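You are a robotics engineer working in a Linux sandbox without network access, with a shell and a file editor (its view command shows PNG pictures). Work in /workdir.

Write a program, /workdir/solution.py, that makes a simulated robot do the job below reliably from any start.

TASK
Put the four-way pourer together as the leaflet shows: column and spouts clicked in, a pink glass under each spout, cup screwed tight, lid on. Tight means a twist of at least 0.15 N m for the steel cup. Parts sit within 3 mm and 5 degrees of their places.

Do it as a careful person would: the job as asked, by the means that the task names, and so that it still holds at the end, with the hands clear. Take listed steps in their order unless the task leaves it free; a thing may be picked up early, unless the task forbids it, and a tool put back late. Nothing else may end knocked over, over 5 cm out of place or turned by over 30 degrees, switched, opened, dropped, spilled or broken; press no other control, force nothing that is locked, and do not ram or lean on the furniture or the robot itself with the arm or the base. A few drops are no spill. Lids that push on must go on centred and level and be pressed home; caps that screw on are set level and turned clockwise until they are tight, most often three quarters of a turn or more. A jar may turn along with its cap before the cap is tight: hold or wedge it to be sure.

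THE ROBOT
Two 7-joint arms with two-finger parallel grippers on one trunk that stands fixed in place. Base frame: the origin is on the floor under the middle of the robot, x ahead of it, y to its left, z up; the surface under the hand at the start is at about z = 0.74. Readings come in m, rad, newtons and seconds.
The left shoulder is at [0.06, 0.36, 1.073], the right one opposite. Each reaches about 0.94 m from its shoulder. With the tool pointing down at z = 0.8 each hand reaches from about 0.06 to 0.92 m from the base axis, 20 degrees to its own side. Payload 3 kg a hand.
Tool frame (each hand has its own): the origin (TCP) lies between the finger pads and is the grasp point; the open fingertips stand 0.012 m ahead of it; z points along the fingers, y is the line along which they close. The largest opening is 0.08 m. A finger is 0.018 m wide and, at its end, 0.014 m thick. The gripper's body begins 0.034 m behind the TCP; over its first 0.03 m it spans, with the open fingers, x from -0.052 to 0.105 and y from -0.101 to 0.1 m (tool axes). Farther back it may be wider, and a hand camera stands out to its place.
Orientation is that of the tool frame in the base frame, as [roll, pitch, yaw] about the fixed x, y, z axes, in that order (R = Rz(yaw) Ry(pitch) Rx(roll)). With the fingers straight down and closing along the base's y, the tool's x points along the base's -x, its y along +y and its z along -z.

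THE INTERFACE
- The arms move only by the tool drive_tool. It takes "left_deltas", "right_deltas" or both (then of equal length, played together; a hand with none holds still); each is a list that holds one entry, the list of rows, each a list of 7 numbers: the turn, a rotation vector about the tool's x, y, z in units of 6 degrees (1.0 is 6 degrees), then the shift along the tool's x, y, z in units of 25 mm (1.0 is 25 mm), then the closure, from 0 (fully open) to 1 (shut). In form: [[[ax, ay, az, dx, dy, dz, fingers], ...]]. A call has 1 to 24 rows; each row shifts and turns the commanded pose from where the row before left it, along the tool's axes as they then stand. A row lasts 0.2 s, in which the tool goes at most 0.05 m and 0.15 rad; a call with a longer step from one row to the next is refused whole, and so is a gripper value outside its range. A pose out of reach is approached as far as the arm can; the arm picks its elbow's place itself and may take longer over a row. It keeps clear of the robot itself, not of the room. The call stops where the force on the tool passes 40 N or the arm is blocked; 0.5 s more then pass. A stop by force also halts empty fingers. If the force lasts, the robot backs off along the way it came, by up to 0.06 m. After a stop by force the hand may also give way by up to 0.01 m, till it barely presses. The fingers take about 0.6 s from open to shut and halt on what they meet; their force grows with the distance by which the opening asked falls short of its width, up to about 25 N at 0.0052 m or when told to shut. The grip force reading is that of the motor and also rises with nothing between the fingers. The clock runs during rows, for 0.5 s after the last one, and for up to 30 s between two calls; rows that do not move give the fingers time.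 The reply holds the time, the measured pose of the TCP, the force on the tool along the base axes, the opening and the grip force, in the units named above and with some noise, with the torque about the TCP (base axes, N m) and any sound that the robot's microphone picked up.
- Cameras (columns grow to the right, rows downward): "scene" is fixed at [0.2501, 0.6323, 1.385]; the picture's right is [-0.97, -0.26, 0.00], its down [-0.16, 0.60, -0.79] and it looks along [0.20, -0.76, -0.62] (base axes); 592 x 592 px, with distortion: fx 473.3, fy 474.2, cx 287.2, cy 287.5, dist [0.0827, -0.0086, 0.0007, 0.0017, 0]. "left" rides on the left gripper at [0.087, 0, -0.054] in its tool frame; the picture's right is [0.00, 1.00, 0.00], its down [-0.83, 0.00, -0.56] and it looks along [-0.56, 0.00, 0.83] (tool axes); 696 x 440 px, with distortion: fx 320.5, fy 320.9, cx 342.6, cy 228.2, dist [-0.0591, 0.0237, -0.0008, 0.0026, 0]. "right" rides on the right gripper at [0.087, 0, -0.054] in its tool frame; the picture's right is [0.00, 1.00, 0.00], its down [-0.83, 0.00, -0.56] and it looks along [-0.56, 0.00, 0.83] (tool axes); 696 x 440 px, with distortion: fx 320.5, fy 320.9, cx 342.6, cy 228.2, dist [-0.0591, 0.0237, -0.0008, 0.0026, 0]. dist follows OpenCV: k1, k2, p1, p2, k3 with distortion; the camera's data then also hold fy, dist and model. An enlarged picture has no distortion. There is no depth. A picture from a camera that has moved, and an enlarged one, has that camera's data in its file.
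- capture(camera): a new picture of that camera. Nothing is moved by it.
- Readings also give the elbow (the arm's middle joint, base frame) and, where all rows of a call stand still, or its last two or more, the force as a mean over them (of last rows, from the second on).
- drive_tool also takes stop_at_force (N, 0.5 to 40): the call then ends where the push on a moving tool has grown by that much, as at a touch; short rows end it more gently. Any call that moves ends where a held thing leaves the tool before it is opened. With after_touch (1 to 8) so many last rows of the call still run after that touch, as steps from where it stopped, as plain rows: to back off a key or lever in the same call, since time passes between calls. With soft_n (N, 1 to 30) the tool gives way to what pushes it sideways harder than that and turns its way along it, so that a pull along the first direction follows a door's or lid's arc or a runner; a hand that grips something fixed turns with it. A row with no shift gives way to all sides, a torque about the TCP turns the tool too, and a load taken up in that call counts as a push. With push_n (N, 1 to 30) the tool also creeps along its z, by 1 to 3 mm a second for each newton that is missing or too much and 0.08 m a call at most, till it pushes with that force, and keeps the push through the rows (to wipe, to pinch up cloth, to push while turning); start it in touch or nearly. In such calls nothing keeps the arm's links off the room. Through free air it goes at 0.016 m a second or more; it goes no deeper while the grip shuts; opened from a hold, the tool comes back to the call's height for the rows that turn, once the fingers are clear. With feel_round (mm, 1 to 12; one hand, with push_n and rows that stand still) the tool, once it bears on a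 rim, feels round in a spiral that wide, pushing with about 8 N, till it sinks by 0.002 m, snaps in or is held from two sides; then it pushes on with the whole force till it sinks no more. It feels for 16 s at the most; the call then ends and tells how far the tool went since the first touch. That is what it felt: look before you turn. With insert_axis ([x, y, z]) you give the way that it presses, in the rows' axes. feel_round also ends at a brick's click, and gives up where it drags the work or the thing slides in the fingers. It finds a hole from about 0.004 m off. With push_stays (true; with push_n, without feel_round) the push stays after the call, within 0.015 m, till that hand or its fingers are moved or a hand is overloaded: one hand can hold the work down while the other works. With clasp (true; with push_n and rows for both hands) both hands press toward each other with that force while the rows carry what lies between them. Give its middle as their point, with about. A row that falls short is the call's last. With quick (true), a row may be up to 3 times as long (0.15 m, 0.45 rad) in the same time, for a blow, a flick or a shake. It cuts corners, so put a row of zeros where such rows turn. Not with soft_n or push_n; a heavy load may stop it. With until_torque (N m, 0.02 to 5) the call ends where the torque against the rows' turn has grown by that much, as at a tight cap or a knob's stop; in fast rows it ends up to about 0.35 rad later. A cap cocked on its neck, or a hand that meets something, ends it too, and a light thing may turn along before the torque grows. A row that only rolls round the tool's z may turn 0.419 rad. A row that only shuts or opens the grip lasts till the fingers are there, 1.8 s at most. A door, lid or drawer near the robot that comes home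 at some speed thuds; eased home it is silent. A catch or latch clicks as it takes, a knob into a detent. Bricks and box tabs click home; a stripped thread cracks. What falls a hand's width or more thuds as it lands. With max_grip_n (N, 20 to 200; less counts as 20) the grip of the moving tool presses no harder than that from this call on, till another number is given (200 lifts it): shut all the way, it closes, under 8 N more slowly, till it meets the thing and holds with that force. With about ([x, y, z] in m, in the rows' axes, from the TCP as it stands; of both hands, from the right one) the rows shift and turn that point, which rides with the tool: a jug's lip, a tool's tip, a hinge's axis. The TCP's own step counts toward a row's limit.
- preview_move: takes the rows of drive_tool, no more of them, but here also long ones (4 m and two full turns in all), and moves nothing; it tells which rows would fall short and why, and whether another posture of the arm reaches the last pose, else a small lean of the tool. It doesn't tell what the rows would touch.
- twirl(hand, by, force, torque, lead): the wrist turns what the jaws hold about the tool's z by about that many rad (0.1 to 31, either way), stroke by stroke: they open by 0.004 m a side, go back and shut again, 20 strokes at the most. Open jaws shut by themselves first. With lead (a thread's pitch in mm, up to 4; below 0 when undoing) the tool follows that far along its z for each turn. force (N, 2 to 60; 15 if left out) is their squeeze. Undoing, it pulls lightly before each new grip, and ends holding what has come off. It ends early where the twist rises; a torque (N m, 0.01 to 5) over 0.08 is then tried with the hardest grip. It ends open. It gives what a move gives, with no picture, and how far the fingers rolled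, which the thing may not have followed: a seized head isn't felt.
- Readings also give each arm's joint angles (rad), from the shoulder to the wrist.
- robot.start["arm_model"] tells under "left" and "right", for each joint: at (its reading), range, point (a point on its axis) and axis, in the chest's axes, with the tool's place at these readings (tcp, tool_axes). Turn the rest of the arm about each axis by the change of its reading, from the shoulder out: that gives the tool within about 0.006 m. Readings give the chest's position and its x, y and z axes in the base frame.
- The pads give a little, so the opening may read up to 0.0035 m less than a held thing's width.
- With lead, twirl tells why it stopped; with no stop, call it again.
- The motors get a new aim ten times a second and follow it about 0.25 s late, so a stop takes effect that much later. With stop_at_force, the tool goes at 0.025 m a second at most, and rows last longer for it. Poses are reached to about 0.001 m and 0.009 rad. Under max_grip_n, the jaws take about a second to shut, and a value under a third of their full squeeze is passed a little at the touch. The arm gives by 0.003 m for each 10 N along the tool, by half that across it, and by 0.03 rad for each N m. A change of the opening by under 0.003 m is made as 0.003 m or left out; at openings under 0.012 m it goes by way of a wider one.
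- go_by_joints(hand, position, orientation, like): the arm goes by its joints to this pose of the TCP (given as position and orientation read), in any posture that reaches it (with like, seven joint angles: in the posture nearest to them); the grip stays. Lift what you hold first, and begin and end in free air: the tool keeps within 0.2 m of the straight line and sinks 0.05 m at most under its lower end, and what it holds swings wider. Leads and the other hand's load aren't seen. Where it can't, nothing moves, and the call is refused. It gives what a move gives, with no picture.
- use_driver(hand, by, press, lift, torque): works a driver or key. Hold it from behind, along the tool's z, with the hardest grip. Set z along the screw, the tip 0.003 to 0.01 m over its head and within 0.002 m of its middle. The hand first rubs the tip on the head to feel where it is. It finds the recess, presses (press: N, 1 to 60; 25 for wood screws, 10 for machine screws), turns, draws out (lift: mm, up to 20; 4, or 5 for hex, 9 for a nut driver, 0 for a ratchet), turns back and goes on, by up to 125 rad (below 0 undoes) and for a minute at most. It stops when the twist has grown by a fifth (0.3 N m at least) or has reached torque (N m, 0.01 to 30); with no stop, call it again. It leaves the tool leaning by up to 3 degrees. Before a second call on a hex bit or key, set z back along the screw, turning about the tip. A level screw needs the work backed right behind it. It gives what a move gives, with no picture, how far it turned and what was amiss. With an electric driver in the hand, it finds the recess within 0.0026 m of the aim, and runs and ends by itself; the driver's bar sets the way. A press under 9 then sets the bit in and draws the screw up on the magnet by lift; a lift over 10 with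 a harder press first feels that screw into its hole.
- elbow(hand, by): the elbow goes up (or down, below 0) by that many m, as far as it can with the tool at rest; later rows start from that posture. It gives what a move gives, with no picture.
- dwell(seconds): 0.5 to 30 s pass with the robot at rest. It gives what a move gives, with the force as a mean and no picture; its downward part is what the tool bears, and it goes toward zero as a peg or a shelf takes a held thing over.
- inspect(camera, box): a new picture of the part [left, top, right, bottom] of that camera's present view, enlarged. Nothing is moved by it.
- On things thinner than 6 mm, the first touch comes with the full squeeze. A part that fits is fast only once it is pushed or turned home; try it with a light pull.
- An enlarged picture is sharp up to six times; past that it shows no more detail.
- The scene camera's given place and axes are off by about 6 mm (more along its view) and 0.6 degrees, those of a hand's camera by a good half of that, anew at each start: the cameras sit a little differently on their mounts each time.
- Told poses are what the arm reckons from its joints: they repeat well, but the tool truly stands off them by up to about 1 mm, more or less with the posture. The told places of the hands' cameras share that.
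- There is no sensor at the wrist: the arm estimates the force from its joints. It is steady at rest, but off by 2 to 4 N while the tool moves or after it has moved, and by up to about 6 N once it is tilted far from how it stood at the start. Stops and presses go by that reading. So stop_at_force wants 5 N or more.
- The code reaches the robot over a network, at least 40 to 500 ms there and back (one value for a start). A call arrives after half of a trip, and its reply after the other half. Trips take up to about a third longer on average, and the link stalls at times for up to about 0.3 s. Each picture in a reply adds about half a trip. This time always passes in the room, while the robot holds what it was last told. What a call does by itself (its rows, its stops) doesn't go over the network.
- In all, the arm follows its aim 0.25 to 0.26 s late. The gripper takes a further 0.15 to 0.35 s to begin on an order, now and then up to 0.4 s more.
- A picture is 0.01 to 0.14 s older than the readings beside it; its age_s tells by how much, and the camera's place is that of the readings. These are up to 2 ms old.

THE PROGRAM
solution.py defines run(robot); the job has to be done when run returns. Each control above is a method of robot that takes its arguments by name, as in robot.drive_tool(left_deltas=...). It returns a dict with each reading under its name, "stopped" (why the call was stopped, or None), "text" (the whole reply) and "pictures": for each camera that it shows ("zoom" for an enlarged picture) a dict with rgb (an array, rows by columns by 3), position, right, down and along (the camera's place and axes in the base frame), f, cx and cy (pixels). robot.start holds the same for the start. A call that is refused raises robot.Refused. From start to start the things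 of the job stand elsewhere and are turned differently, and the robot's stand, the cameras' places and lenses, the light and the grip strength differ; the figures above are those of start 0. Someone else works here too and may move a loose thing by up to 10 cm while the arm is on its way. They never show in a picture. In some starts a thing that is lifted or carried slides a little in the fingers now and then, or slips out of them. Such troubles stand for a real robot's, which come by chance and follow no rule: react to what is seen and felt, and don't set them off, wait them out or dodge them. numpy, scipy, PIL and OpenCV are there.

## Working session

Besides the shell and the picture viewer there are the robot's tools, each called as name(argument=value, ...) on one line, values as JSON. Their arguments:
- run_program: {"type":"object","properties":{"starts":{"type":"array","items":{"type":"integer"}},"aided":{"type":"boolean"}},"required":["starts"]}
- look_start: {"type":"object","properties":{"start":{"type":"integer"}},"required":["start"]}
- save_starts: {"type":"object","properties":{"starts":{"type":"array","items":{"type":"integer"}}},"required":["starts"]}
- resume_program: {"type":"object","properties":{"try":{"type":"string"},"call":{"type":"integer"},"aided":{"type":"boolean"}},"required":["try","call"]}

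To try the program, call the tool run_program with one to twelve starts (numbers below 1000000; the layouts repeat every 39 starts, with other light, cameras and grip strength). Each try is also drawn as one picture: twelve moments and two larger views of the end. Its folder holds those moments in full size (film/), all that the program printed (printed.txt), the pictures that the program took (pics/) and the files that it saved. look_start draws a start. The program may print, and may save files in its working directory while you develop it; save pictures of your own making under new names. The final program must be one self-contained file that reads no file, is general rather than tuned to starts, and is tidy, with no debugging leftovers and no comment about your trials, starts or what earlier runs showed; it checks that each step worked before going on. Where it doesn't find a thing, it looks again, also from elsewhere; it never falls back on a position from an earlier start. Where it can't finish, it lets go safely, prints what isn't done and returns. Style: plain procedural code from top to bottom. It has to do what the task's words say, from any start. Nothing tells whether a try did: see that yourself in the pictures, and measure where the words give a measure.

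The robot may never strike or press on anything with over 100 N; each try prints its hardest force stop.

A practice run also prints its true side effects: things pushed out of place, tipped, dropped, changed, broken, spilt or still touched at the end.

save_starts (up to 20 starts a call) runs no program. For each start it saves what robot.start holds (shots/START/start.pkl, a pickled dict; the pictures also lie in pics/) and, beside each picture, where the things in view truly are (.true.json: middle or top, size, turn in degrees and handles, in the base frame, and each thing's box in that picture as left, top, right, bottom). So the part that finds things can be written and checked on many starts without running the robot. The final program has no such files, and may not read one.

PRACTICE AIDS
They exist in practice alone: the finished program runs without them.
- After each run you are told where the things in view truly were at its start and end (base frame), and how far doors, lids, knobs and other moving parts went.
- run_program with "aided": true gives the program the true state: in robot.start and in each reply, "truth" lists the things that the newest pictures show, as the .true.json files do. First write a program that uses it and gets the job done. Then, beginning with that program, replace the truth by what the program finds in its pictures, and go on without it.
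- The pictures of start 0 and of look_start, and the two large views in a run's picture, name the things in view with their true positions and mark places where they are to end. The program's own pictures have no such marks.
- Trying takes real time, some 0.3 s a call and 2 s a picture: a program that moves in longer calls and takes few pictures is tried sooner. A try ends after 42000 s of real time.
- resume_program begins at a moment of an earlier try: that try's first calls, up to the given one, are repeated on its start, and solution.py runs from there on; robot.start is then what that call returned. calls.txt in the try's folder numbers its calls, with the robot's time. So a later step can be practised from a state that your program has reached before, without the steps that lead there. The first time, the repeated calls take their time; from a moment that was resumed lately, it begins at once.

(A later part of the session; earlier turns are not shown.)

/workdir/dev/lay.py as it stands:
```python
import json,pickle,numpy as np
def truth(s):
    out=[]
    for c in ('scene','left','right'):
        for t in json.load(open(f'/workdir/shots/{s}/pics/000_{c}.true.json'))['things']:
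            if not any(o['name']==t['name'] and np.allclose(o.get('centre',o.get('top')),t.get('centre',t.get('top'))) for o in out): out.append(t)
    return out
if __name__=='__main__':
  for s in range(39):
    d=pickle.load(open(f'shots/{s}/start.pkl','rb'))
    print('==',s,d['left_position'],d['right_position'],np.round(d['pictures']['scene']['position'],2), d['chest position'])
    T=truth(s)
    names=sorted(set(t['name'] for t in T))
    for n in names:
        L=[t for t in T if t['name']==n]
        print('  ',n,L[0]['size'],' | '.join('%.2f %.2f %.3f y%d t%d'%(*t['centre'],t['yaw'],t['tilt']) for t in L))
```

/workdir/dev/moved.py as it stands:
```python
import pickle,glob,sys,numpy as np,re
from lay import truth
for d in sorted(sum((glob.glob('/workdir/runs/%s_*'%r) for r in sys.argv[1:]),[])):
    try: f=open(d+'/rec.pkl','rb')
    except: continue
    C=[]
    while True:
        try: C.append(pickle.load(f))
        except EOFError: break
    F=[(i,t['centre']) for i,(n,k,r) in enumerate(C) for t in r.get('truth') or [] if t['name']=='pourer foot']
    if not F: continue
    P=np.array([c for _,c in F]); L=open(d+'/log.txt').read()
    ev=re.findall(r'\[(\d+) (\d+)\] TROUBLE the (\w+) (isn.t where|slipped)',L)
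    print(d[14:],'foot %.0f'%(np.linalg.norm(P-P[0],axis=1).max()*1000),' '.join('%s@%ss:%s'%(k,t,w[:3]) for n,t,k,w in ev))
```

```bash
cd /workdir/dev && cat src/40_edges.py src/45_look.py
```

```text
# ---------------------------------------------------------------- fitting shapes to pictures

def make_view(picture, camera, screens=()):
    """A picture with its camera's pose, its edge tensor and the things that stand before the lens."""
    tone = cv2.GaussianBlur(np.sqrt(np.asarray(picture["rgb"], np.float32) + 4), (0, 0), 0.9)
    grey = tone.mean(axis=2, keepdims=True)
    tone = grey + 2 * cv2.GaussianBlur(tone - grey, (0, 0), 1.0)
    across = cv2.Scharr(tone, cv2.CV_32F, 1, 0, scale=1 / 32)
    down = cv2.Scharr(tone, cv2.CV_32F, 0, 1, scale=1 / 32)
    tensor = np.dstack([(across * across + down * down).mean(axis=2),
                        (across * across - down * down).mean(axis=2),
                        (2 * across * down).mean(axis=2)])
    return {"rgb": np.asarray(picture["rgb"]), "tensor": tensor, "camera": camera, "screens": list(screens),
            "faint": 6 * float(np.median(tensor[..., 0])) + 0.03 ** 2,
            "focal": np.array([picture["f"], picture.get("fy", picture["f"])]),
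            "centre": np.array([picture["cx"], picture["cy"]]) - 0.5,
            "lens": np.array(picture.get("dist", np.zeros(5)), float)}


def project(view, points):
    """Pixels and depths of base-frame points, and whether they fall in the picture."""
    local = apply(inv(view["camera"]), points)
    depth = np.maximum(local[..., 2], 1e-3)
    x, y = local[..., 0] / depth, local[..., 1] / depth
    k1, k2, p1, p2, k3 = view["lens"]
    r2 = np.minimum(x * x + y * y, 3.0)
    gain = 1 + r2 * (k1 + r2 * (k2 + r2 * k3))
    bent = np.stack([x * gain + 2 * p1 * x * y + p2 * (r2 + 2 * x * x),
                     y * gain + 2 * p2 * x * y + p1 * (r2 + 2 * y * y)], axis=-1)
    pixels = bent * view["focal"] + view["centre"]
    size = np.array(view["rgb"].shape[1::-1])
    shown = (pixels > 2).all(axis=-1) & (pixels < size - 3).all(axis=-1) & (r2 < 3.0) & (depth > 0.01)
    return pixels, depth, shown


def sample(image, pixels):
    """The image at a two-dimensional array of pixels."""
    return cv2.remap(image, pixels.astype(np.float32), None, cv2.INTER_LINEAR)


def hidden_by(form, pose, points, eye, grow):
    """Which points the solids, grown by so much, hide from the eye."""
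    back = inv(pose)
    start = apply(back, points)
    ray = apply(back, eye) - start + 1e-12
    hidden = np.zeros(len(points), bool)
    if norm(np.cross(form["middle"] - start, unit(ray)), axis=1).min(initial=9) > form["radius"] + grow:
        return hidden
    for solid in form["solids"]:
        cuts = np.array([solid["low"] - grow - start, solid["high"] + grow - start]) / ray
        enter = np.maximum(cuts.min(axis=0).max(axis=1), 0)
        leave = np.minimum(cuts.max(axis=0).min(axis=1), 1)
        hit = enter < leave
        if "radii" in solid and hit.any():
            slope = np.diff(solid["radii"])[0] / (solid["high"][2] - solid["low"][2])
            radius = solid["radii"][0] + grow + slope * (start[:, 2] - solid["low"][2])
            a = (ray[:, :2] ** 2).sum(axis=1) - (slope * ray[:, 2]) ** 2
            b = (ray[:, :2] * start[:, :2]).sum(axis=1) - radius * slope * ray[:, 2]
            c = (start[:, :2] ** 2).sum(axis=1) - radius ** 2
            at = np.array([enter, leave, np.clip(-b / (a + 1e-15), enter, leave)])
            hit &= (a * at * at + 2 * b * at + c).min(axis=0) < 0
        hidden |= hit
    return hidden


def edge_profiles(form, pose, view, reach, screens):
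    """The picture's edge strength across each visible edge sample, out to reach (m) on both sides."""
    eye = view["camera"][:3, 3]
    points, ways = outline(form, apply(inv(pose), eye))
    points, ways = apply(pose, points), ways @ pose[:3, :3].T
    keep = project(view, points)[2] & (norm(np.cross(ways, unit(points - eye)), axis=1) > 0.3)
    points, ways = points[keep], ways[keep]
    keep = np.ones(len(points), bool) if form["clear"] else ~hidden_by(form, pose, points, eye, -0.2 * MM)
    for other, place in list(screens) + view["screens"]:
        if not other["clear"]:
            keep &= ~hidden_by(other, place, points + 4 * MM * unit(eye - points), eye, 0.8 * MM)
    points, ways = points[keep], ways[keep]
    if len(points) < 6:
        return None
    pixels, depth, _ = project(view, points)
    along = unit(project(view, points + 1e-4 * ways)[0] - pixels)
    normal = along[:, ::-1] * [-1, 1]
    pull = np.stack([((project(view, points + 1e-4 * axis)[0] - pixels) * normal).sum(axis=1) / 1e-4
                     for axis in np.eye(3)], axis=1)
    scale = view["focal"][0] / np.median(depth)
    half = int(np.ceil(reach * scale)) + 2
    offsets = np.arange(-half, half + 0.1, 0.5)
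    track = pixels[:, None] + offsets[:, None] * normal[:, None]
    stride = np.clip(0.3 * form["spacing"] * scale, 0.7, 2.0)
    tensor = np.mean([sample(view["tensor"], track + k * stride * along[:, None]) for k in (-1, 0, 1)], axis=0)
    double = np.c_[normal[:, 0] ** 2 - normal[:, 1] ** 2, 2 * normal[:, 0] * normal[:, 1]]
    aligned = (tensor[..., 1:] * double[:, None]).sum(axis=2)
    strength = gaussian_filter1d(np.sqrt(np.maximum(tensor[..., 0] + aligned, 0) / 2), 1.0, axis=1)
    credit = np.maximum(aligned, 0) / (tensor[..., 0] + view["faint"])
    before, here, after = strength[:, :-2], strength[:, 1:-1], strength[:, 2:]
    is_peak = (here > before) & (here >= after)
    between = np.where(is_peak, 0.25 * (before - after) / np.minimum(before - 2 * here + after, -1e-9), 0)
    return {"slopes": np.c_[np.cross(points - pose[:3, 3], pull), pull], "scale": scale, "half": half,
            "peak_at": offsets[1:-1] + between, "credit": credit[:, 1:-1] * is_peak,
            "strength": here * is_peak, "pixels": pixels, "normal": normal}


def best_jump(profiles, freedom, reach):
    """The step, within reach and the freedom given, that lays most samples on edges."""
    slopes = np.vstack([p["slopes"] / p["scale"] for p in profiles]) @ freedom
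    span = np.minimum(2.5, 0.8 * reach / (np.abs(slopes).max(axis=0) + 1e-9))
    trials = np.random.default_rng(0).uniform(-1, 1, (900, len(span))) * span
    trials[:300] *= np.linspace(0, 1, 300)[:, None]
    total = np.zeros(len(trials))
    for p in profiles:
        width = max(1.0, 0.12 * reach * p["scale"])
        smooth = gaussian_filter1d(maximum_filter1d(p["credit"], 2 * int(1.5 * width) + 1, axis=1), 1.5 * width, axis=1)
        smooth = np.pad(smooth, ((0, 0), (1, 1)))
        index = np.clip(np.rint(2 * (trials @ (p["slopes"] @ freedom).T + p["half"])), 0, 4 * p["half"])
        total += smooth[np.arange(len(smooth)), index.astype(int)].sum(axis=1)
    return freedom @ trials[np.argmax(total / len(slopes) - 0.004 * (trials ** 2).sum(axis=1))]


def matches(profile, step, tolerance):
    """For each sample after the step: how far off its likeliest edge is (pixels), and its weight."""
    miss = profile["peak_at"] - (profile["slopes"] @ step)[:, None]
    weight = profile["credit"] * np.exp(-0.5 * (miss / max(0.8, tolerance * profile["scale"])) ** 2)
    rows, best = np.arange(len(miss)), (weight * np.sqrt(profile["strength"])).argmax(axis=1)
    return miss[rows, best], weight[rows, best]


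def fit(form, guess, views, freedom, reach, screens=(), tolerance=0.2 * MM):
    """Lay a shape on the edges in the views. The columns of freedom are the likely steps from the guess.

    Returns the pose and the share of its visible edges that the pictures bear out.
    """
    pose, share = guess, 0.0
    undo = np.linalg.pinv(freedom)
    while True:
        last = reach <= 4 * tolerance
        profiles = [edge_profiles(form, pose, view, reach, screens) for view in views]
        profiles = [p for p in profiles if p]
        if not profiles:
            return pose, 0.0
        step = np.zeros(6) if reach < 1.5 * MM or last else best_jump(profiles, freedom, reach)
        so_far = undo @ step_between(guess, pose)
        slack = max(tolerance, 0.15 * reach)
        for _ in range(5):
            stiffness, load, weights = np.eye(len(so_far)), -so_far - undo @ step, []
            for p in profiles:
                miss, weight = matches(p, step, slack)
                weights.append(weight)
                slopes = p["slopes"] @ freedom
                weighed = slopes.T * weight / (3 * max(0.8, slack * p["scale"]) ** 2)
                stiffness += weighed @ slopes
                load += weighed @ miss
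            step = step + freedom @ np.linalg.solve(stiffness, load)
            share = float(np.concatenate(weights).sum() / max(sum(map(len, weights)), 40))
        pose = nudged(pose, step)
        if last:
            return pose, share
        reach *= 0.45


def leeway(turns, shifts, pose=np.eye(4), lever=np.zeros(3)):
    """Likely steps for fit(): turns (degrees) and shifts (mm) along the axes of a pose.

    The lever runs from the pivot of the turns to the shape's origin.
    """
    sizes = np.r_[np.radians(turns), MM * np.array(shifts)]
    steps = np.kron(np.eye(2), pose[:3, :3])
    steps[3:, :3] = np.cross(pose[:3, :3].T, lever).T
    return (steps * sizes)[:, sizes > 0]


# ---------------------------------------------------------------- looking

CAMERA_MOUNT = frame((0.0865, 0, -0.0535)) @ turn("y", -34.28) @ turn("z", 90)
SEEN, GLIMPSED, HINTED = 0.4, 0.3, 0.25  # shares of a shape's edges that the pictures have to bear out


def look(job, hand, focus=None):
    """A picture from a hand's camera: the whole view, or enlarged to hold the focus points."""
    tool = tool_pose(job, hand)
    camera = tool @ job["mount"][hand]
    if focus is None:
        picture = job["robot"].capture(camera=hand)["pictures"][hand]
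    else:
        whole = dict(job["optics"][hand], camera=camera)
        size = np.array(whole["rgb"].shape[1::-1])
        pixels = np.clip(project(whole, focus)[0], 0, size)
        extent = size * np.clip((np.ptp(pixels, axis=0) / size).max(), 0.25, 0.8)
        corner = np.clip((pixels.min(axis=0) + pixels.max(axis=0) - extent) / 2, 0, size - extent)
        window = [int(value) for value in np.r_[corner, corner + extent]]
        picture = job["robot"].inspect(camera=hand, box=window)["pictures"]["zoom"]
    fingers = finger_shape(job["reading"][hand + "_width"]), tool
    return dict(make_view(picture, camera, [fingers] + screens_of(held_by(job, hand))), hand=hand, tool=tool)


def remounted(job, views):
    """The views, with their cameras where these are now known to sit."""
    return [dict(view, camera=view["tool"] @ job["mount"][view["hand"]]) for view in views]


def around(points, margin):
    """The points, each spread out by a margin: a focus for look()."""
    return (np.atleast_2d(points)[:, None] + margin * np.r_[np.eye(3), -np.eye(3)]).reshape(-1, 3)


def viewing_pose(job, hand, point, distance, yaw, slant):
    """The tool pose whose camera looks at a point, so many degrees off straight down."""
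    camera = shift(*point) @ turn("z", yaw) @ turn("y", -slant) @ DOWN @ turn("z", 90) @ shift(z=-distance)
    return camera @ inv(job["mount"][hand])


def out_of_sight(job, hand, tools, points, things):
    """For each tool pose, whether one of the things stands between its camera and the point."""
    rays = unit((tools @ job["mount"][hand])[:, :3, 3] - points)
    beads = (points + [0, 0, 6 * MM] + rays * np.geomspace(0.008, 0.16, 16)[:, None, None]).swapaxes(0, 1)
    opaque = [thing for thing in things if not SHAPES[thing["kind"]]["clear"]]
    return gaps(np.dstack([beads, np.zeros(beads.shape[:2])]), opaque).min(axis=0) < 2 * MM


def go_and_look(job, point, distance, focus=None):
    """A list with a view of a point from above, by the hand that gets there best; empty if none does."""
    things, slants, choices = obstacles(job), np.repeat([0, 12, 24, 36], 12), []
    for hand in HANDS:
        tools = np.array([viewing_pose(job, hand, point, distance, 30 * i, slant) for i, slant in enumerate(slants)])
        costs = rate_poses(job, hand, tools, FULL_OPENING, things, 30 * MM) + slants / 30 \
            + 2 * out_of_sight(job, hand, tools, point, things) + 2 * bool(held_by(job, hand)) \
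            + abs(point[1] - CROSSING[hand][1, 3]) + 0.3 * (apart(job["aim"][hand], WAITING[hand]) < 5 * MM)
        choices.append((costs.min(), hand, tools[costs.argmin()]))
    cost, hand, tool = min(choices)
    if np.isinf(cost):
        return []
    call_up(job, hand)
    travel(job, hand, tool)
    return [look(job, hand, focus)]


def refit(job, thing, views, narrow, wide):
    """Fit a thing close to where it is thought to be, unless it fits clearly better farther off."""
    form, screens = form_of(thing), screens_of(obstacles(job, thing))
    near = fit(form, thing["pose"], views, narrow, 5 * MM, screens)
    far = max((fit(form, thing["pose"], views, wide, reach * MM, screens) for reach in (14, 32)),
              key=lambda found: found[1])
    log("    refit", thing["kind"], near[1], st(thing["pose"], far[0]), far[1]) if differ(near[0], far[0]) or far[1] > near[1] + 0.04 else 0
    return far if far[1] > near[1] + 0.1 else near


def sight(job, base, views):
    """The pose of what a part is to go on, from close views."""
    if base["kind"] == "rack":
        pose, share = fit(SHAPES["rack"], base["pose"], views, leeway((0, 0, 0), (0.5, 0.5, 0.5)), 3 * MM,
                          screens_of(obstacles(job, base)))
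        log("  seen", base["kind"], st(base["pose"], pose), share)
        return pose if share > SEEN else base["pose"]
    spin = 1.5 if base["kind"] in ("foot", "cross") else 0
    pose, share = refit(job, base, views, leeway((0, 0, spin), (2, 2, 1)), leeway((0, 0, 3 * spin), (8, 8, 1)))
    log("  seen", base["kind"], st(base["pose"], pose), share, told(job, base, pose))
    if share < HINTED:
        job["foot_known"] = False
        raise RuntimeError("the %s isn't where it was" % base["kind"])
    move_pourer(job, pose @ inv(base["pose"]))
    return pose


def look_round(job, hand, thing):
    """Five views of a thing by one hand, from sides as unlike as can be."""
    call_up(job, hand)
    tools = np.array([viewing_pose(job, hand, middle_of(thing), 0.28, yaw, slant)
                      for yaw in range(0, 360, 15) for slant in (5, 25, 40)])
    costs = rate_poses(job, hand, tools, FULL_OPENING, obstacles(job), 30 * MM)
    tools = tools[costs < max(1.0, np.sort(costs)[15])]
    if len(tools) < 5:
        raise RuntimeError("the %s hand can't get round the %s" % (hand, thing["kind"]))
    chosen, views = [0], []
    while len(chosen) < 5:
        chosen.append(norm(tools[:, None, :3, :3] - tools[chosen, :3, :3], axis=(2, 3)).min(axis=1).argmax())
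    for tool in tools[chosen][np.argsort(solve_arm(job, hand, tools[chosen])[0][:, 6])]:
        travel(job, hand, tool)
        views.append(look(job, hand, around(points_of(thing), 20 * MM)))
    return views


def mount_misfit(steps, guess, sightings):
    """How badly (mm) a camera's place on its mount and a thing's pose agree with the sightings."""
    mount, pose = CAMERA_MOUNT @ nudged(np.eye(4), steps[:6]), nudged(guess, steps[6:])
    errors = [step_between(pose, tool @ mount @ seen) * [0.15, 0.15, 0.2, 1, 1, 1] for tool, seen in sightings]
    return np.ravel(errors + [0.06 * steps[:6]]) / MM


def calibrate(job, hand, thing, views):
    """Find how a hand's camera sits on its mount, from the way one thing looks from several sides."""
    guess, steps, screens = thing["pose"], np.zeros(12), screens_of(obstacles(job, thing))
    for reach in (32, 24, 12):
        views, freedom = remounted(job, views), leeway((1, 1, 1.5), (reach / 3, reach / 3, 5))
        fits = [fit(form_of(thing), nudged(guess, steps[6:]), [view], freedom, reach * MM, screens) for view in views]
        enough = max(SEEN, 0.72 * max(share for _, share in fits))
        sightings = [(view["tool"], inv(view["camera"]) @ pose)
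                     for view, (pose, share) in zip(views, fits) if share > enough]
        result = least_squares(mount_misfit, steps, loss="soft_l1", f_scale=0.5, args=(guess, sightings))
        steps = result.x
        job["mount"][hand] = CAMERA_MOUNT @ nudged(np.eye(4), steps[:6])
        log("mount", hand, np.array([f[1] for f in fits]), np.degrees(steps[:3]), steps[3:6] / MM, result.fun.std(), np.abs(result.fun).max())
    if len(sightings) < 4 or np.abs(result.fun).max() > 2.5:
        job["mount"][hand] = CAMERA_MOUNT
        raise RuntimeError("the views of the %s disagree" % thing["kind"])
    thing["pose"] = levelled(nudged(guess, steps[6:]))
```

```bash
cd /workdir/dev && cat src/50_find.py src/52_places.py src/55_stock.py
```

```text
# ---------------------------------------------------------------- searching the pictures

ROSY = np.array([0.99, -1.42, 0.39])  # weights of red, green and blue that tell pink glass from clear glass
STEELY = np.array([-2, -2, 4])  # and steel from the table
PINK = 0.022


def pixels_of(view, points):
    return np.rint(np.clip(project(view, points)[0], -9000, 9000)).astype(np.int32)


def covered(view, screens, grow):
    """The pixels that the screens, grown by so much, take up in a view."""
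    mask = np.zeros(view["rgb"].shape[:2], np.uint8)
    for form, pose in screens:
        for solid in form["solids"]:
            cv2.fillConvexPoly(mask, cv2.convexHull(pixels_of(view, apply(pose, hull_of(solid, grow)))), 1)
    return mask > 0


def bare_top(view, things):
    """The pixels in which a view shows the table's top, if that is known, and none of the things."""
    mask = np.ones(view["rgb"].shape[:2], np.uint8)
    for table in of_kind(things, "table"):
        mask = cv2.fillPoly(0 * mask, [pixels_of(view, apply(table["pose"], 0.99 * SHAPES["table"]["points"]))], 1)
    return (mask > 0) & ~covered(view, view["screens"] + screens_of(things), 2.5 * MM)


def tints(view, bare):
    """A view's colours as logarithms, less those of the bare top."""
    light = np.log(cv2.GaussianBlur(view["rgb"].astype(np.float32), (0, 0), 2) + 8)
    return light - (np.median(light[bare], axis=0) if bare.any() else 0)


def pinkness(views, glasses, things):
    """For each glass, how much pinker it looks than the table round it."""
    sums, weights = np.zeros((2, len(glasses)))
    for view in views:
        top = bare_top(view, [thing for thing in things if not SHAPES[thing["kind"]]["clear"]])
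        bare = bare_top(view, things + glasses)
        pink = tints(view, bare) @ ROSY
        for i, glass in enumerate(glasses):
            inside = top & covered(view, screens_of([glass]), -3 * MM)
            outside = bare & covered(view, screens_of([glass]), 35 * MM)
            if min(inside.sum(), outside.sum()) > 100:
                sums[i] += inside.sum() * (np.median(pink[inside]) - 0.3 * np.median(pink[outside]))
                weights[i] += inside.sum()
    return sums / np.maximum(weights, 1)


def make_chart(views, low, high, cell, things, pink=False):
    """A grid over a level top, and what each view shows beside the known things.

    That is edges, and spots that are pink, or else dark or steely.
    """
    layers = []
    for view in views:
        bare = bare_top(view, things)
        tint = tints(view, bare)
        dark = cv2.morphologyEx(tint.max(axis=2), cv2.MORPH_BLACKHAT, np.ones((31, 31)))
        spots = np.clip(tint @ ROSY / (2 * PINK) - 0.25 if pink else dark / 0.7 + tint @ STEELY, 0, 1)
        normals = view["tensor"][..., 1:] / (view["tensor"][..., :1] + 2 * view["faint"])
        layers.append((np.dstack([normals, spots, bare]) * bare[..., None]).astype(np.float32))
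    size = 4 * np.ceil((np.array(high[:2]) - low[:2]) / cell / 4).astype(int)
    return {"views": views, "layers": layers, "corner": np.array(low), "size": size, "cell": cell, "plans": {}}


def plan_at(chart, height):
    """The chart's layers, laid on a level plane and averaged. Edge normals come as doubled angles."""
    if height not in chart["plans"]:
        rows, columns = chart["size"]
        x, y = (np.mgrid[:rows:4, :columns:4] + 1.5) * chart["cell"]
        points = np.dstack([x, y, np.full_like(x, height)]) + chart["corner"]
        total = np.zeros((4, rows, columns), np.float32)
        for view, layers in zip(chart["views"], chart["layers"]):
            pixels = project(view, points)[0]
            ahead = unit(project(view, points + [MM, 0, 0])[0] - pixels)
            fine = cv2.resize(np.dstack([pixels, ahead]).astype(np.float32), (columns, rows))
            seen = sample(layers, fine[..., :2])
            normals = (seen[..., 0] - 1j * seen[..., 1]) * (fine[..., 2] + 1j * fine[..., 3]) ** 2
            total += [normals.real, normals.imag, seen[..., 2], seen[..., 3]]
        chart["plans"][height] = [cv2.GaussianBlur(part / (total[3] + 0.3), (0, 0), 0.6) for part in total[:3]]
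    return chart["plans"][height]


def likely_poses(chart, kind, rest, headings, count):
    """The poses, turned and shifted from a rest pose, at which a shape agrees best with the chart."""
    form, eye, cell = form_of(new_thing(kind, rest)), np.array([0, 0, 3.0]), chart["cell"]
    points, ways = outline(form, apply(inv(rest), eye))
    points, ways = apply(rest, points), ways @ rest[:3, :3].T
    keep = np.flatnonzero((np.abs(ways[:, 2]) < 0.9) & ~hidden_by(form, rest, points, eye, -0.2 * MM))
    keep = keep[::len(keep) // 90 + 1]
    normals = -(unit(ways[keep, :2]) @ [1, 1j]) ** 2 / len(keep)
    marks = [(point, normal, 0) for point, normal in zip(points[keep], normals)]
    if kind in BULK or kind == "glass" and tilt_of(rest) > 20:
        bulk = apply(rest, hull_of(form["solids"][BULK.get(kind, 0)]))
        marks += [(point, 0, 0.3 / len(bulk)) for point in (bulk + bulk.mean(axis=0)) / 2]
    margin, (rows, columns) = int(norm(points, axis=1).max() / cell) + 2, chart["size"]
    scores = np.zeros((len(headings), rows, columns), np.float32)
    for point, normal, spot in marks:
        plan = [np.pad(part, margin) for part in plan_at(chart, round(point[2] / cell / 3) * 3 * cell)]
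        for score, spin in zip(scores, np.exp(1j * np.radians(headings))):
            at = np.round(spin * complex(*point[:2]) / cell) + margin * (1 + 1j)
            for part, weight in zip(plan, ((normal * spin ** 2).real, (normal * spin ** 2).imag, spot)):
                if weight:
                    cv2.scaleAdd(part[int(at.real):, int(at.imag):][:rows, :columns], weight, score, score)
    peaks = np.argwhere((scores == maximum_filter(scores, (3, 7, 7), mode="wrap")) & (scores > 0.1))
    peaks = peaks[np.argsort(-scores[tuple(peaks.T)])[:count]]
    return [(shift(*chart["corner"] + cell * np.array([i, j, 0])) @ turn("z", headings[h]) @ rest, scores[h, i, j])
            for h, i, j in peaks]


def meets(points, things):
    """Whether any of the points is in or close by one of the things on the table."""
    balls = np.c_[points, np.full(len(points), 4 * MM)]
    return gaps(balls[None], [thing for thing in things if thing["kind"] != "table"]).min() < 0


def overlaps(thing, things):
    """Whether one of the things takes up a thing's core or, for a standing glass, the room under that."""
    depths = [0, 22 * MM] if thing["kind"] == "glass" and not is_lying(thing["pose"]) else [0]
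    return meets(core_of(thing) - np.outer(depths, [0, 0, 1]), things)


def search(chart, kind, tilt, headings, count, things):
    """Likely things of a kind in a chart, best first, with their scores; none lies within another."""
    cell, found = chart["cell"], []
    freedom = leeway((0, 0, np.ptp(headings) / len(headings)), (cell / MM, cell / MM, 0))
    for guess, score in likely_poses(chart, kind, resting(kind, tilt), headings, count):
        thing = new_thing(kind, guess)
        if not overlaps(thing, things + found * (kind in WANTED)):
            thing["pose"], share = fit(form_of(thing), guess, chart["views"], freedom, 5 * (cell - MM),
                                       screens_of(things), cell - 1.3 * MM)
            found.append(dict(thing, score=score + share))
    log("search", kind, tilt, [round(100 * thing["score"]) for thing in found])
    return sorted(found, key=lambda thing: -thing["score"])


# ---------------------------------------------------------------- places for the parts

# For each part: what it sits on, where (mm), how far above that it first meets it (mm), and how far the grip may lean.
SEATS = {"column": ("foot", [(0, 0, 22.3)], 20, 12),
         "glass": ("foot", [(x, y, 14) for x, y in OUTLETS], 8, 45),
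         "cross": ("column", [(0, 0, 88)], 23, 12),
         "cup": ("cross", [(0, 0, 12)], 11, 3),
         "spout": ("cross", [(x, y, -7) for x, y in OUTLETS], 19, 25),
         "lid": ("cup", [(0, 0, 62)], 8, 12)}
RACKED = {"column": [(30, 0, 6)], "spout": [(x, y, 7) for x, y in RACK_HOLES]}


def places_on(job, kind, mover, base_kind, spots, entry, lean, home):
    """The places for a kind of part on a base, but for those that another part than the mover has."""
    base = the(job, base_kind)
    poses = [base["pose"] @ shift(*MM * np.array(spot)) for spot in spots]
    return [{"pose": pose, "base": base, "entry": entry * MM, "lean": lean, "home": home} for pose in poses
            if all(norm((other["pose"] - pose)[:, 3]) > 15 * MM for other in of_kind(obstacles(job, mover), kind))]


def seats_for(job, kind, mover=None):
    """The free places in the pourer for a kind of part, if its turn has come."""
    return places_on(job, kind, mover, *SEATS[kind], "foot") if kind in still_to_do(job)[:1] else []


def rack_places(job, kind, mover=None):
    return places_on(job, kind, mover, "rack", RACKED.get(kind, []), 19, 180, "rack")


def table_places(job, thing, tilt):
    """Places to rest a thing at a tilt, on the emptiest spots of the table that the arms reach well."""
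    table, kind = the(job, "table"), thing["kind"]
    spots = apply(table["pose"], np.mgrid[-0.25:0.1:0.02, -0.39:0.36:0.02, :1].reshape(3, -1).T)
    others = np.vstack([points_of(other)[::4] for other in obstacles(job, table, thing)])
    room = np.minimum(norm(spots[:, None, :2] - others[:, :2], axis=2).min(axis=1), 0.16)
    merit = np.where(room > SHAPES[kind]["radius"] + 15 * MM, room - 0.1 * norm(spots[:, :2] - [0.5, 0], axis=1), -1)
    headings = range(0, 360, 30) if tilt else [0] if kind in ROUND else [0, 30, 60]
    places = []
    while merit.max() > -1 and len(places) < 6 * len(headings):
        spot = spots[merit.argmax()]
        merit[norm(spots - spot, axis=1) < 0.11] = -1
        places += [{"pose": shift(*spot) @ turn("z", heading) @ resting(kind, tilt), "base": table,
                    "entry": 6 * MM, "lean": 180, "home": None} for heading in headings]
    return places


# ---------------------------------------------------------------- taking stock

# The spots to look at: at first in the base frame, then in the table's own.
OVERVIEW = {"left": [(0.5, 0.2), (0.66, 0.05)], "right": [(0.5, -0.3), (0.68, -0.22)]}
TOUR = [(-0.21, 0.29), (0.05, 0.29), (0.05, 0), (-0.21, 0), (-0.21, -0.27), (0.08, -0.27)]
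# The ways that parts come to rest, likeliest first: kind, tilt, and the step of the headings to try (degrees).
RESTS = [("cross", 0, 2.5), ("lid", 0, 360), ("glass", 0, 360), ("cup", 73, 8), ("cup", 0, 360), ("spout", 91, 15),
         ("cup", 90, 8), ("glass", 86, 8), ("column", 90, 4), ("column", 0, 15), ("spout", 180, 360),
         ("cup", 180, 360), ("glass", 180, 360), ("lid", 142, 10), ("lid", 180, 360)]


def wander(job):
    """A small offset of the viewpoints, another one after each trouble."""
    return 0.06 * np.sign(job["troubles"]) * turn("z", 137 * job["troubles"])[:3, 0]


def find_setting(views):
    """The table, the leaflet, the foot and the rack."""
    chart, things = make_chart(views, (0.1, -0.75, TABLE_TOP), (1.3, 0.5), 4 * MM, []), []
    for kind, tilt, headings in [("table", 0, np.arange(-6, 7)), ("leaflet", -60, np.arange(-36, 37, 1.5)),
                                 ("foot", 0, np.arange(0, 90, 3)), ("rack", 0, np.arange(-45, 46, 3))]:
        found = search(chart, kind, tilt, headings, 5, things)
        if not found or found[0]["score"] < 0.5:
            raise RuntimeError("the %s is not to be seen" % kind)
        things.append(found[0])
    return things


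def survey(job):
    """Find the large things, and calibrate the cameras on the foot and the rack."""
    views = []
    for hand, spots in OVERVIEW.items():
        call_up(job, hand)
        for spot in spots:
            travel(job, hand, viewing_pose(job, hand, np.r_[spot, TABLE_TOP] + wander(job) / 2, 0.5, 0, 15))
            views.append(look(job, hand))
    job["things"] = find_setting(views)
    for hand, kind in (("right", "foot"), ("left", "rack")):
        calibrate(job, hand, the(job, kind), look_round(job, hand, the(job, kind)))
    job["things"][:2] = find_setting(remounted(job, views))[:2]
    the(job, "table")["pose"][2, 3] = (the(job, "foot")["pose"][2, 3] + the(job, "rack")["pose"][2, 3]) / 2
    job["surveyed"] = True


def examine(job, thing, hand=None, enough=SEEN):
    """Look closely at a likely thing, settle which way it lies, and tell whether it is there.

    A given hand looks from where it is. A view end-on of a lying thing tells little, so that changes little.
    """
    form, core = form_of(thing), core_of(thing)
    focus = around(core, form["radius"] + 20 * MM)
    views = [look(job, hand, focus)] if hand else go_and_look(job, core, 0.3, focus)
    end_on = any(abs(unit(view["camera"][:3, 3] - core) @ thing["pose"][:3, 2]) > 0.87 for view in views)
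    perched = not thing["home"] and thing["pose"][2, 3] > TABLE_TOP + 0.1
    spins, freedom, reach = [0], leeway((0, 0, 6), (4, 4, 2 if perched else 0)), 14 * MM
    if is_lying(thing["pose"]) and end_on:
        freedom, reach = leeway((0, 0, 1.5), (1, 1, 1)), 3.5 * MM
    elif is_lying(thing["pose"]):
        spins = range(0, 360, 20)
    fits = [fit(form, shift(*core) @ turn("z", spin) @ shift(*-core) @ thing["pose"], views, freedom, reach,
                screens_of(obstacles(job, thing)), 0.3 * MM) for spin in spins]
    pose, share = max(fits, key=lambda found: found[1] + 0.04 * (found is fits[0]))
    log("examine", thing["kind"], core, st(thing["pose"], pose), np.sort([f[1] for f in fits])[::-1][:5], told(job, thing, pose), "endon" * (reach < 4 * MM))
    thing["pose"] = pose
    return share > enough


def examine_propped(job, thing):
    """Like examine(), but from two sides, for a fallen thing that may rest on or against another."""
    form, core, fits = form_of(thing), core_of(thing), []
    focus = around(core, form["radius"] + 30 * MM)
    views = sum((go_and_look(job, core + [0, y, 0], 0.3, focus) for y in (-0.07, 0.07)), [])
    level = shift(*core) @ turn("z", heading_of(thing["pose"][:, 2]))
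    for spun in [level @ turn("z", spin) for spin in range(0, 360, 30)]:
        for tip, rise in ((0, 0), (0, 20), (-18, 5), (18, 5)):
            guess = shift(z=rise * MM) @ spun @ turn("y", tip) @ inv(level) @ thing["pose"]
            fits.append(fit(form, guess, views, leeway((0, 6, 8), (5, 5, 6), spun, guess[:3, 3] - core), 20 * MM,
                            screens_of(obstacles(job, thing)), 0.3 * MM))
    thing["pose"], share = max(fits, key=lambda found: found[1])
    log("propped", thing["kind"], core, np.sort([f[1] for f in fits])[::-1][:5], told(job, thing, thing["pose"]))
    return len(views) == 2 and share > SEEN


def glimpse(job, thing, views):
    """The share of a thing's edges that far views show where it is thought to be."""
    _, share = fit(form_of(thing), thing["pose"], views, leeway((0, 0, 0), (1, 1, 1)), 3 * MM,
                   screens_of(obstacles(job, thing)), 0.7 * MM)
    log("glimpse", thing["kind"], thing["home"], share)
    return share


def find_loose(job, views, kind, tilt, step, top):
    """Add the missing things of a kind that rest at a tilt on a top. Standing glasses that aren't pink are spares."""
    things = obstacles(job)
    corners = apply(top["pose"], hull_of(SHAPES[top["kind"]]["solids"][0]))
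    margin = 10 * MM if top["kind"] == "table" else SHAPES[kind]["radius"]
    low = np.r_[corners.min(axis=0)[:2] - margin, corners[:, 2].max()]
    masks = [thing for thing in things if thing is not top or top["kind"] == "table"]
    masks = masks if tilt or kind in BULK else of_kind(things, "leaflet")
    chart = make_chart(views, low, corners.max(axis=0) + margin, 2 * MM, masks, pink=kind == "glass")
    found = search(chart, kind, tilt, np.arange(0, 360 if tilt else 90, step), 7 * WANTED[kind], things)
    if (kind, tilt) == ("glass", 0):
        found = [glass for glass in found if glass["score"] > 0.75]
        pink = pinkness(views, found, things)
        log("pink", np.sort(pink)[::-1] * 1000)
        for i in np.argsort(-pink):
            if pink[i] > PINK and missing(job, kind):
                job["things"].append(found[i])
            elif top["kind"] == "table":
                job["things"].append(dict(found[i], kind="spare"))
        return
    for thing in found[:missing(job, kind) + 2]:
        likely = thing["score"] > 0.5 and (kind != "glass" or pinkness(views, [thing], things)[0] > PINK)
        propped = job["troubles"] and is_lying(thing["pose"]) and meets(points_of(thing), things)
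        check = examine_propped if propped else examine
        if likely and missing(job, kind) and check(job, thing) and not overlaps(thing, obstacles(job)):
            job["things"].append(thing)


def find_foot(job):
    """Look for the foot round where it was, and set the pourer there."""
    foot, reach = the(job, "foot"), np.array([0.24, 0.24, 0])
    middle = foot["pose"][:3, 3]
    views = sum((go_and_look(job, middle + wander(job) + [0, y, 0], 0.42) for y in (-0.07, 0.07)), [])
    chart = make_chart(views, middle - reach, middle + reach, 2 * MM, of_kind(job["things"], "leaflet"))
    found = search(chart, "foot", 0, heading_of(foot["pose"][:, 0]) + np.arange(-44, 46, 2), 3, [])
    if not found or found[0]["score"] < 0.6:
        raise RuntimeError("the foot is not to be seen")
    log("foot", st(foot["pose"], found[0]["pose"]))
    move_pourer(job, found[0]["pose"] @ inv(foot["pose"]))
    job["foot_known"] = True


def stays(job, thing, views):
    """Whether far views, or else a close look, show a part where it is thought to be."""
    if thing["hand"] or thing["home"] == "foot" and thing["kind"] in FASTENED or glimpse(job, thing, views) > SEEN:
        return True
    before = thing["pose"]
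    return examine(job, thing) and not (thing["home"] and differ(before, thing["pose"]))


def take_stock(job):
    """Look the table over, check the known parts, and find the missing ones."""
    table, _, foot, rack = job["things"][:4]
    views = sum((go_and_look(job, apply(table["pose"], np.r_[spot, 0]) + wander(job), 0.37) for spot in TOUR), [])
    if glimpse(job, foot, views) < HINTED:
        find_foot(job)
    job["things"] = [thing for thing in job["things"] if thing["kind"] not in WANTED or stays(job, thing, views)]
    if missing(job, "glass"):
        job["things"] = [thing for thing in job["things"] if thing["kind"] != "spare"]
    for kind in WANTED:
        for place in rack_places(job, kind) + seats_for(job, kind):
            thing = new_thing(kind, place["pose"], place["home"])
            if place["home"] == "foot" and kind in FASTENED:
                thing = new_thing(kind, shift(z=FASTENED[kind] * MM) @ place["pose"])
            if missing(job, kind) and glimpse(job, thing, views) > HINTED and examine(job, thing):
                job["things"].append(thing)
    for top in (table, foot, rack):
        for kind, tilt, step in RESTS:
            if missing(job, kind):
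                find_loose(job, views, kind, tilt, step, top)
    lacking = [kind for kind in WANTED if missing(job, kind)]
    if lacking:
        raise RuntimeError("not found: " + ", ".join(lacking))
```

```bash
cd /workdir/dev && cat calls.py tr.py; sed -n '690,710p' ../runs/034_start111/calls.txt | cut -c1-200
```

```text
# calls.py RUNDIR a b [a b ...]: readings of the moving hand
exec(open('tools.py').read()); import sys
f=open('/workdir/runs/%s/rec.pkl'%sys.argv[1],'rb'); R=list(map(int,sys.argv[2:])); i=-1
while True:
    try: n,kw,r=pickle.load(f)
    except EOFError: break
    i+=1
    if any(a<=i<=b for a,b in zip(R[::2],R[1::2])) and 'left_position' in r and n not in('inspect','capture'):
        h=kw.get('hand') or ('left' if 'left_deltas' in kw else 'right'); T=tool_pose({'reading':r},h)
        print(i,'%.1f'%r['time'],n[:5],h[0],np.round(T[:3,3]*1000,1),'z',T[:3,2],'x',T[:3,0],'q',np.array(r[h+'_joint angles']),'F',np.array(r[h+'_wrist_force']),'w%.1f'%(r[h+'_width']*1000),(r['stopped'] or '')[:22],r.get('heard',''),('like %s'%np.array(kw['like'])) if 'like' in kw and np.abs(np.array(kw['like'])-r[h+'_joint angles']).max()>.1 else '')
# tr.py RUNDIR [name filter] : truth changes over the calls
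import sys,pickle,numpy as np
f=open('/workdir/runs/%s/rec.pkl'%sys.argv[1],'rb'); seen=[]; n=-1; a,b=(int(sys.argv[3]),int(sys.argv[4])) if len(sys.argv)>3 else (0,9999)
while True:
    try: name,kw,r=pickle.load(f)
    except EOFError: break
    n+=1
    for t in r.get('truth') or []:
        if sys.argv[2] in t['name'] and not any(s['name']==t['name'] and np.linalg.norm(np.array(s['centre'])-t['centre'])<.003 for s in seen):
            seen.append(t)
            if a<=n<=b: print(n,t['name'],t['centre'],t['tilt'])
```

```bash
cd /workdir/dev && python calls.py 034_start111 690 708; python tr.py 034_start111 glass 690 720; ls ../runs/034_start111/pics | tail -200 | head -30; head -c 1500 ../runs/034_start111/calls.txt
```

```text
182_right.json
182_right.png
184_zoom.json
184_zoom.png
188_zoom.json
188_zoom.png
190_zoom.json
190_zoom.png
193_zoom.json
193_zoom.png
195_zoom.json
195_zoom.png
200_zoom.json
200_zoom.png
210_right.json
210_right.png
211_zoom.json
211_zoom.png
216_zoom.json
216_zoom.png
222_zoom.json
222_zoom.png
231_right.json
231_right.png
232_zoom.json
232_zoom.png
237_right.json
237_right.png
238_zoom.json
238_zoom.png
1 2.8 s go_by_joints
2 4.7 s go_by_joints
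3 5.0 s capture
4 7.6 s go_by_joints
5 7.9 s capture
6 11.6 s go_by_joints
7 13.9 s go_by_joints
8 14.2 s capture
9 16.6 s go_by_joints
10 16.9 s capture
11 23.6 s go_by_joints
12 23.9 s inspect
13 26.4 s go_by_joints
14 26.7 s inspect
15 30.3 s go_by_joints
16 30.6 s inspect
17 33.1 s go_by_joints
18 33.4 s inspect
19 36.0 s go_by_joints
20 36.3 s inspect
21 41.4 s go_by_joints
22 46.2 s go_by_joints
23 46.5 s inspect
24 49.2 s go_by_joints
25 49.5 s inspect
26 53.2 s go_by_joints
27 53.5 s inspect
28 55.9 s go_by_joints
29 56.1 s inspect
30 58.5 s go_by_joints
31 58.9 s inspect
32 65.3 s go_by_joints
33 65.6 s capture
34 68.0 s go_by_joints
35 68.3 s capture
36 73.3 s go_by_joints
37 73.6 s capture
38 78.7 s go_by_joints
39 79.0 s capture
40 82.0 s go_by_joints
41 84.7 s go_by_joints
42 85.0 s capture
43 87.8 s go_by_joints
44 88.0 s capture
45 91.9 s go_by_joints
46 95.1 s go_by_joints
47 95.4 s inspect
48 99.3 s go_by_joints
49 99.6 s inspect
50 103.7 s go_by_joints
51 107.0 s go_by_joints
52 107.2 s inspect
53 112.6 s go_by_joints
54 112.9 s inspect
55 117.0 s go_by_joints
56 117.3 s inspect
57 122.6 s go_by_joints
58 125.3 s go_by_joints
59 125.6 s inspect
60 128.3 s go_by_joints
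61 128.7 s inspect
62 131.2 s go_by_joints
63 131.5 s inspect
64 137.4 s go_by_joints
65 137.7 s inspect
66 148.2 s drive_tool
67 150.5 s go_by_joints
68 150.8 s capture
69 153.2 s go_by_joints
70 153.4 s capture
71 155.3 s go_by_joints
72 155.7 s captu
```

```bash
cd /workdir/dev; ls -la ../runs/034_start111 | head -20; python calls.py 034_start111 690 708 2>&1 | tail -30; python tr.py 034_start111 glass 2>&1 | tail; cat slips.py
```

```text
total 6044
drwxr-xr-x   4 agent agent    4096 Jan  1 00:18 .
drwxr-xr-x 112 agent agent    4096 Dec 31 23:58 ..
-rw-r--r--   1 agent agent   11480 Jan  1  1970 calls.txt
drwxr-xr-x   2 agent agent    4096 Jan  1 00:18 film
-rw-r--r--   1 agent agent  955540 Jan  1  1970 film.png
-rw-r--r--   1 agent agent 3273479 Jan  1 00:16 jobs.pkl
-rw-r--r--   1 agent agent   27197 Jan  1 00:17 log.txt
drwxr-xr-x   2 agent agent   12288 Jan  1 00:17 pics
-rw-r--r--   1 agent agent     386 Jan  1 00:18 printed.txt
-rw-r--r--   1 agent agent 1782333 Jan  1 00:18 rec.pkl
-rw-r--r--   1 agent agent   89429 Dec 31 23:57 solution.py
344 pink shot glass [0.625, -0.033, 0.827] 1
347 pink shot glass [0.626, -0.034, 0.799] 0
348 pink shot glass [0.626, -0.034, 0.786] 0
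361 pink shot glass [0.693, -0.386, 0.822] 0
362 pink shot glass [0.506, -0.054, 0.947] 0
363 pink shot glass [0.505, -0.054, 0.827] 0
366 pink shot glass [0.506, -0.054, 0.798] 0
367 pink shot glass [0.506, -0.054, 0.786] 0
380 pink shot glass [0.181, -0.083, 0.07] 78
381 pink shot glass [0.181, -0.077, 0.066] 87
import pickle,glob,sys,numpy as np,re
NAMES={'cross':'red cross piece','glass':'pink shot glass','lid':'red lid','column':'square column','spout':'spout','cup':'steel cup'}
for d in sorted(sum((glob.glob('/workdir/runs/%s_*'%r) for r in sys.argv[1:]),[])):
    L=open(d+'/log.txt').read(); ev=list(re.finditer(r'\[(\d+) (\d+)\] TROUBLE the (\w+) slipped',L))
    if not ev: continue
    f=open(d+'/rec.pkl','rb'); C=[]
    while True:
        try: C.append(pickle.load(f))
        except EOFError: break
    for m in ev:
        pk=list(re.finditer(r'\[(\d+) (\d+)\] PICK (\w+) (\w+) \S+ (lean \d+)',L[:m.start()]))[-1]; h=pk[4]
        n=next(i for i in range(int(pk[1]),int(m[1])+1) if 'left the tool' in (C[i][2].get('stopped') or '') or i==int(m[1]))
        lf=list(re.finditer(r'\[(\d+) (\d+)\]\s+lifted',L[:m.start()]))[-1]
        P=lambda i:[np.array(t['centre']) for t in C[i][2].get('truth') or [] if t['name']==NAMES[m[3]]]
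        tcp=np.array(C[n][2][h+'_position']); old=P(n-1); out=[]
        for i in range(n,n+3):
            out+=['%+.1fs %s'%(C[i][2].get('time',0)-C[n][2]['time'],np.rint((p-tcp)*1000).astype(int).tolist()) for p in P(i) if all(np.linalg.norm(p-o)>.004 for o in old)]; old+=P(i)
        print(d[14:],m[3],pk[5],C[n][0][:5],'%ds after lift'%(int(m[2])-int(lf[2])),'w%.0f'%(C[n][2][h+'_width']*1000),' | '.join(out))
```

```bash
cd /workdir/dev && python calls.py 034_start111 368 382; python tr.py 034_start111 glass 368 383; ls ../runs/034_start111/pics | grep '^37'
```

```text
368 689.1 drive r [506.6 -54.8 807.5] z [ 0.    0.01 -1.  ] x [0.85 0.53 0.01] q [ 0.24  0.47  0.33  2.24 -0.31  0.46 -2.89] F [-0.5  1.3 -0.4] w56.3   
369 690.5 drive r [506.1 -54.9 867.5] z [ 0.    0.01 -1.  ] x [0.85 0.53 0.01] q [ 0.18  0.33  0.41  2.26 -0.22  0.58 -2.95] F [1.5 2.5 0. ] w56.3   
371 692.6 drive r [506.  -54.6 867.4] z [ 0.    0.01 -1.  ] x [0.85 0.53 0.01] q [ 0.18  0.33  0.41  2.26 -0.22  0.58 -2.95] F [1.4 2.6 0.2] w80.0   
372 694.0 drive r [505.5 -54.4 947.9] z [ 0.    0.01 -1.  ] x [0.85 0.53 0.01] q [ 0.13  0.15  0.47  2.24 -0.09  0.76 -3.04] F [ 0.6  1.1 -1.4] w80.0   
373 695.7 go_by r [290.8 -60.6 930.5] z [-0.35 -0.35 -0.87] x [ 0.61  0.61 -0.5 ] q [ 0.26  0.02  0.63  2.4   0.04  1.24 -3.06] F [-0.4  0.1 -0.4] w80.0   like [ 0.39  0.03  0.5   2.4   0.04  1.24 -3.06]
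374 697.1 drive r [290.6 -59.4 850.8] z [-0.36 -0.36 -0.86] x [ 0.61  0.61 -0.5 ] q [ 0.28  0.25  0.6   2.42 -0.09  1.05 -2.96] F [1.1 0.6 0. ] w80.0   
376 699.0 drive r [290.9 -59.6 851.1] z [-0.36 -0.36 -0.86] x [ 0.61  0.61 -0.5 ] q [ 0.28  0.24  0.6   2.42 -0.09  1.05 -2.96] F [ 1.2  0.3 -0.1] w56.0   
377 700.4 go_by r [291.2 -60.2 820.4] z [-0.36 -0.35 -0.86] x [ 0.62  0.6  -0.5 ] q [ 0.3   0.33  0.57  2.42 -0.14  0.98 -2.91] F [ 1.8  0.2 -1.8] w56.0   
378 702.3 drive r [291.1 -59.6 790.8] z [-0.36 -0.35 -0.87] x [ 0.63  0.6  -0.5 ] q [ 0.32  0.41  0.54  2.41 -0.2   0.91 -2.86] F [1.6 1.1 1. ] w56.0   
379 704.4 drive r [291.2 -59.7 790.9] z [-0.36 -0.35 -0.87] x [ 0.63  0.6  -0.5 ] q [ 0.32  0.41  0.54  2.41 -0.2   0.91 -2.87] F [1.6 1.1 1. ] w44.8   
380 706.2 drive r [291.3 -60.  840.9] z [-0.36 -0.34 -0.87] x [ 0.63  0.6  -0.5 ] q [ 0.27  0.27  0.6   2.42 -0.1   1.02 -2.93] F [ 1.9  1.7 -1.7] w23.0 stopped in row 5 (righ thud 
381 707.4 drive l [ 260.4  619.4 1000.5] z [-0. -0. -1.] x [-0.71 -0.71  0.  ] q [-0.53 -0.65 -0.4   2.83 -0.3   0.94  0.1 ] F [-0.4 -1.   1.2] w41.4   
382 708.8 drive r [291.3 -60.  840.9] z [-0.36 -0.34 -0.87] x [ 0.63  0.6  -0.5 ] q [ 0.27  0.27  0.6   2.43 -0.1   1.01 -2.93] F [ 1.9  1.8 -1.7] w12.0   
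380 pink shot glass [0.181, -0.083, 0.07] 78
381 pink shot glass [0.181, -0.077, 0.066] 87
370_right.json
370_right.png
371_zoom.json
371_zoom.png
376_zoom.json
376_zoom.png
```

```bash
cd /workdir/dev && python moved.py 034 | head -20; python tr.py 034_start111 glass 0 100
```

```text
034_start100 foot 1 spout@298s:isn
034_start101 foot 1 
034_start102 foot 1 spout@166s:isn spout@328s:sli glass@543s:sli
034_start103 foot 0 glass@529s:isn
034_start104 foot 1 
034_start105 foot 1 
034_start106 foot 1 spout@250s:isn
034_start107 foot 0 
034_start109 foot 0 spout@364s:sli
034_start110 foot 1 
034_start111 foot 1 spout@269s:sli glass@706s:sli
034_start93 foot 0 spout@218s:sli
0 pink shot glass [0.693, -0.387, 0.772] 0
0 pink shot glass [0.394, 0.053, 0.772] 0
0 pink shot glass [0.291, -0.06, 0.772] 0
0 pink shot glass [0.358, -0.323, 0.772] 0
0 shot glass [0.803, -0.254, 0.772] 0
0 shot glass [0.803, -0.316, 0.772] 0
36 shot glass [0.865, -0.254, 0.772] 0
41 shot glass [0.803, -0.378, 0.772] 0
41 shot glass [0.803, -0.44, 0.772] 0
```

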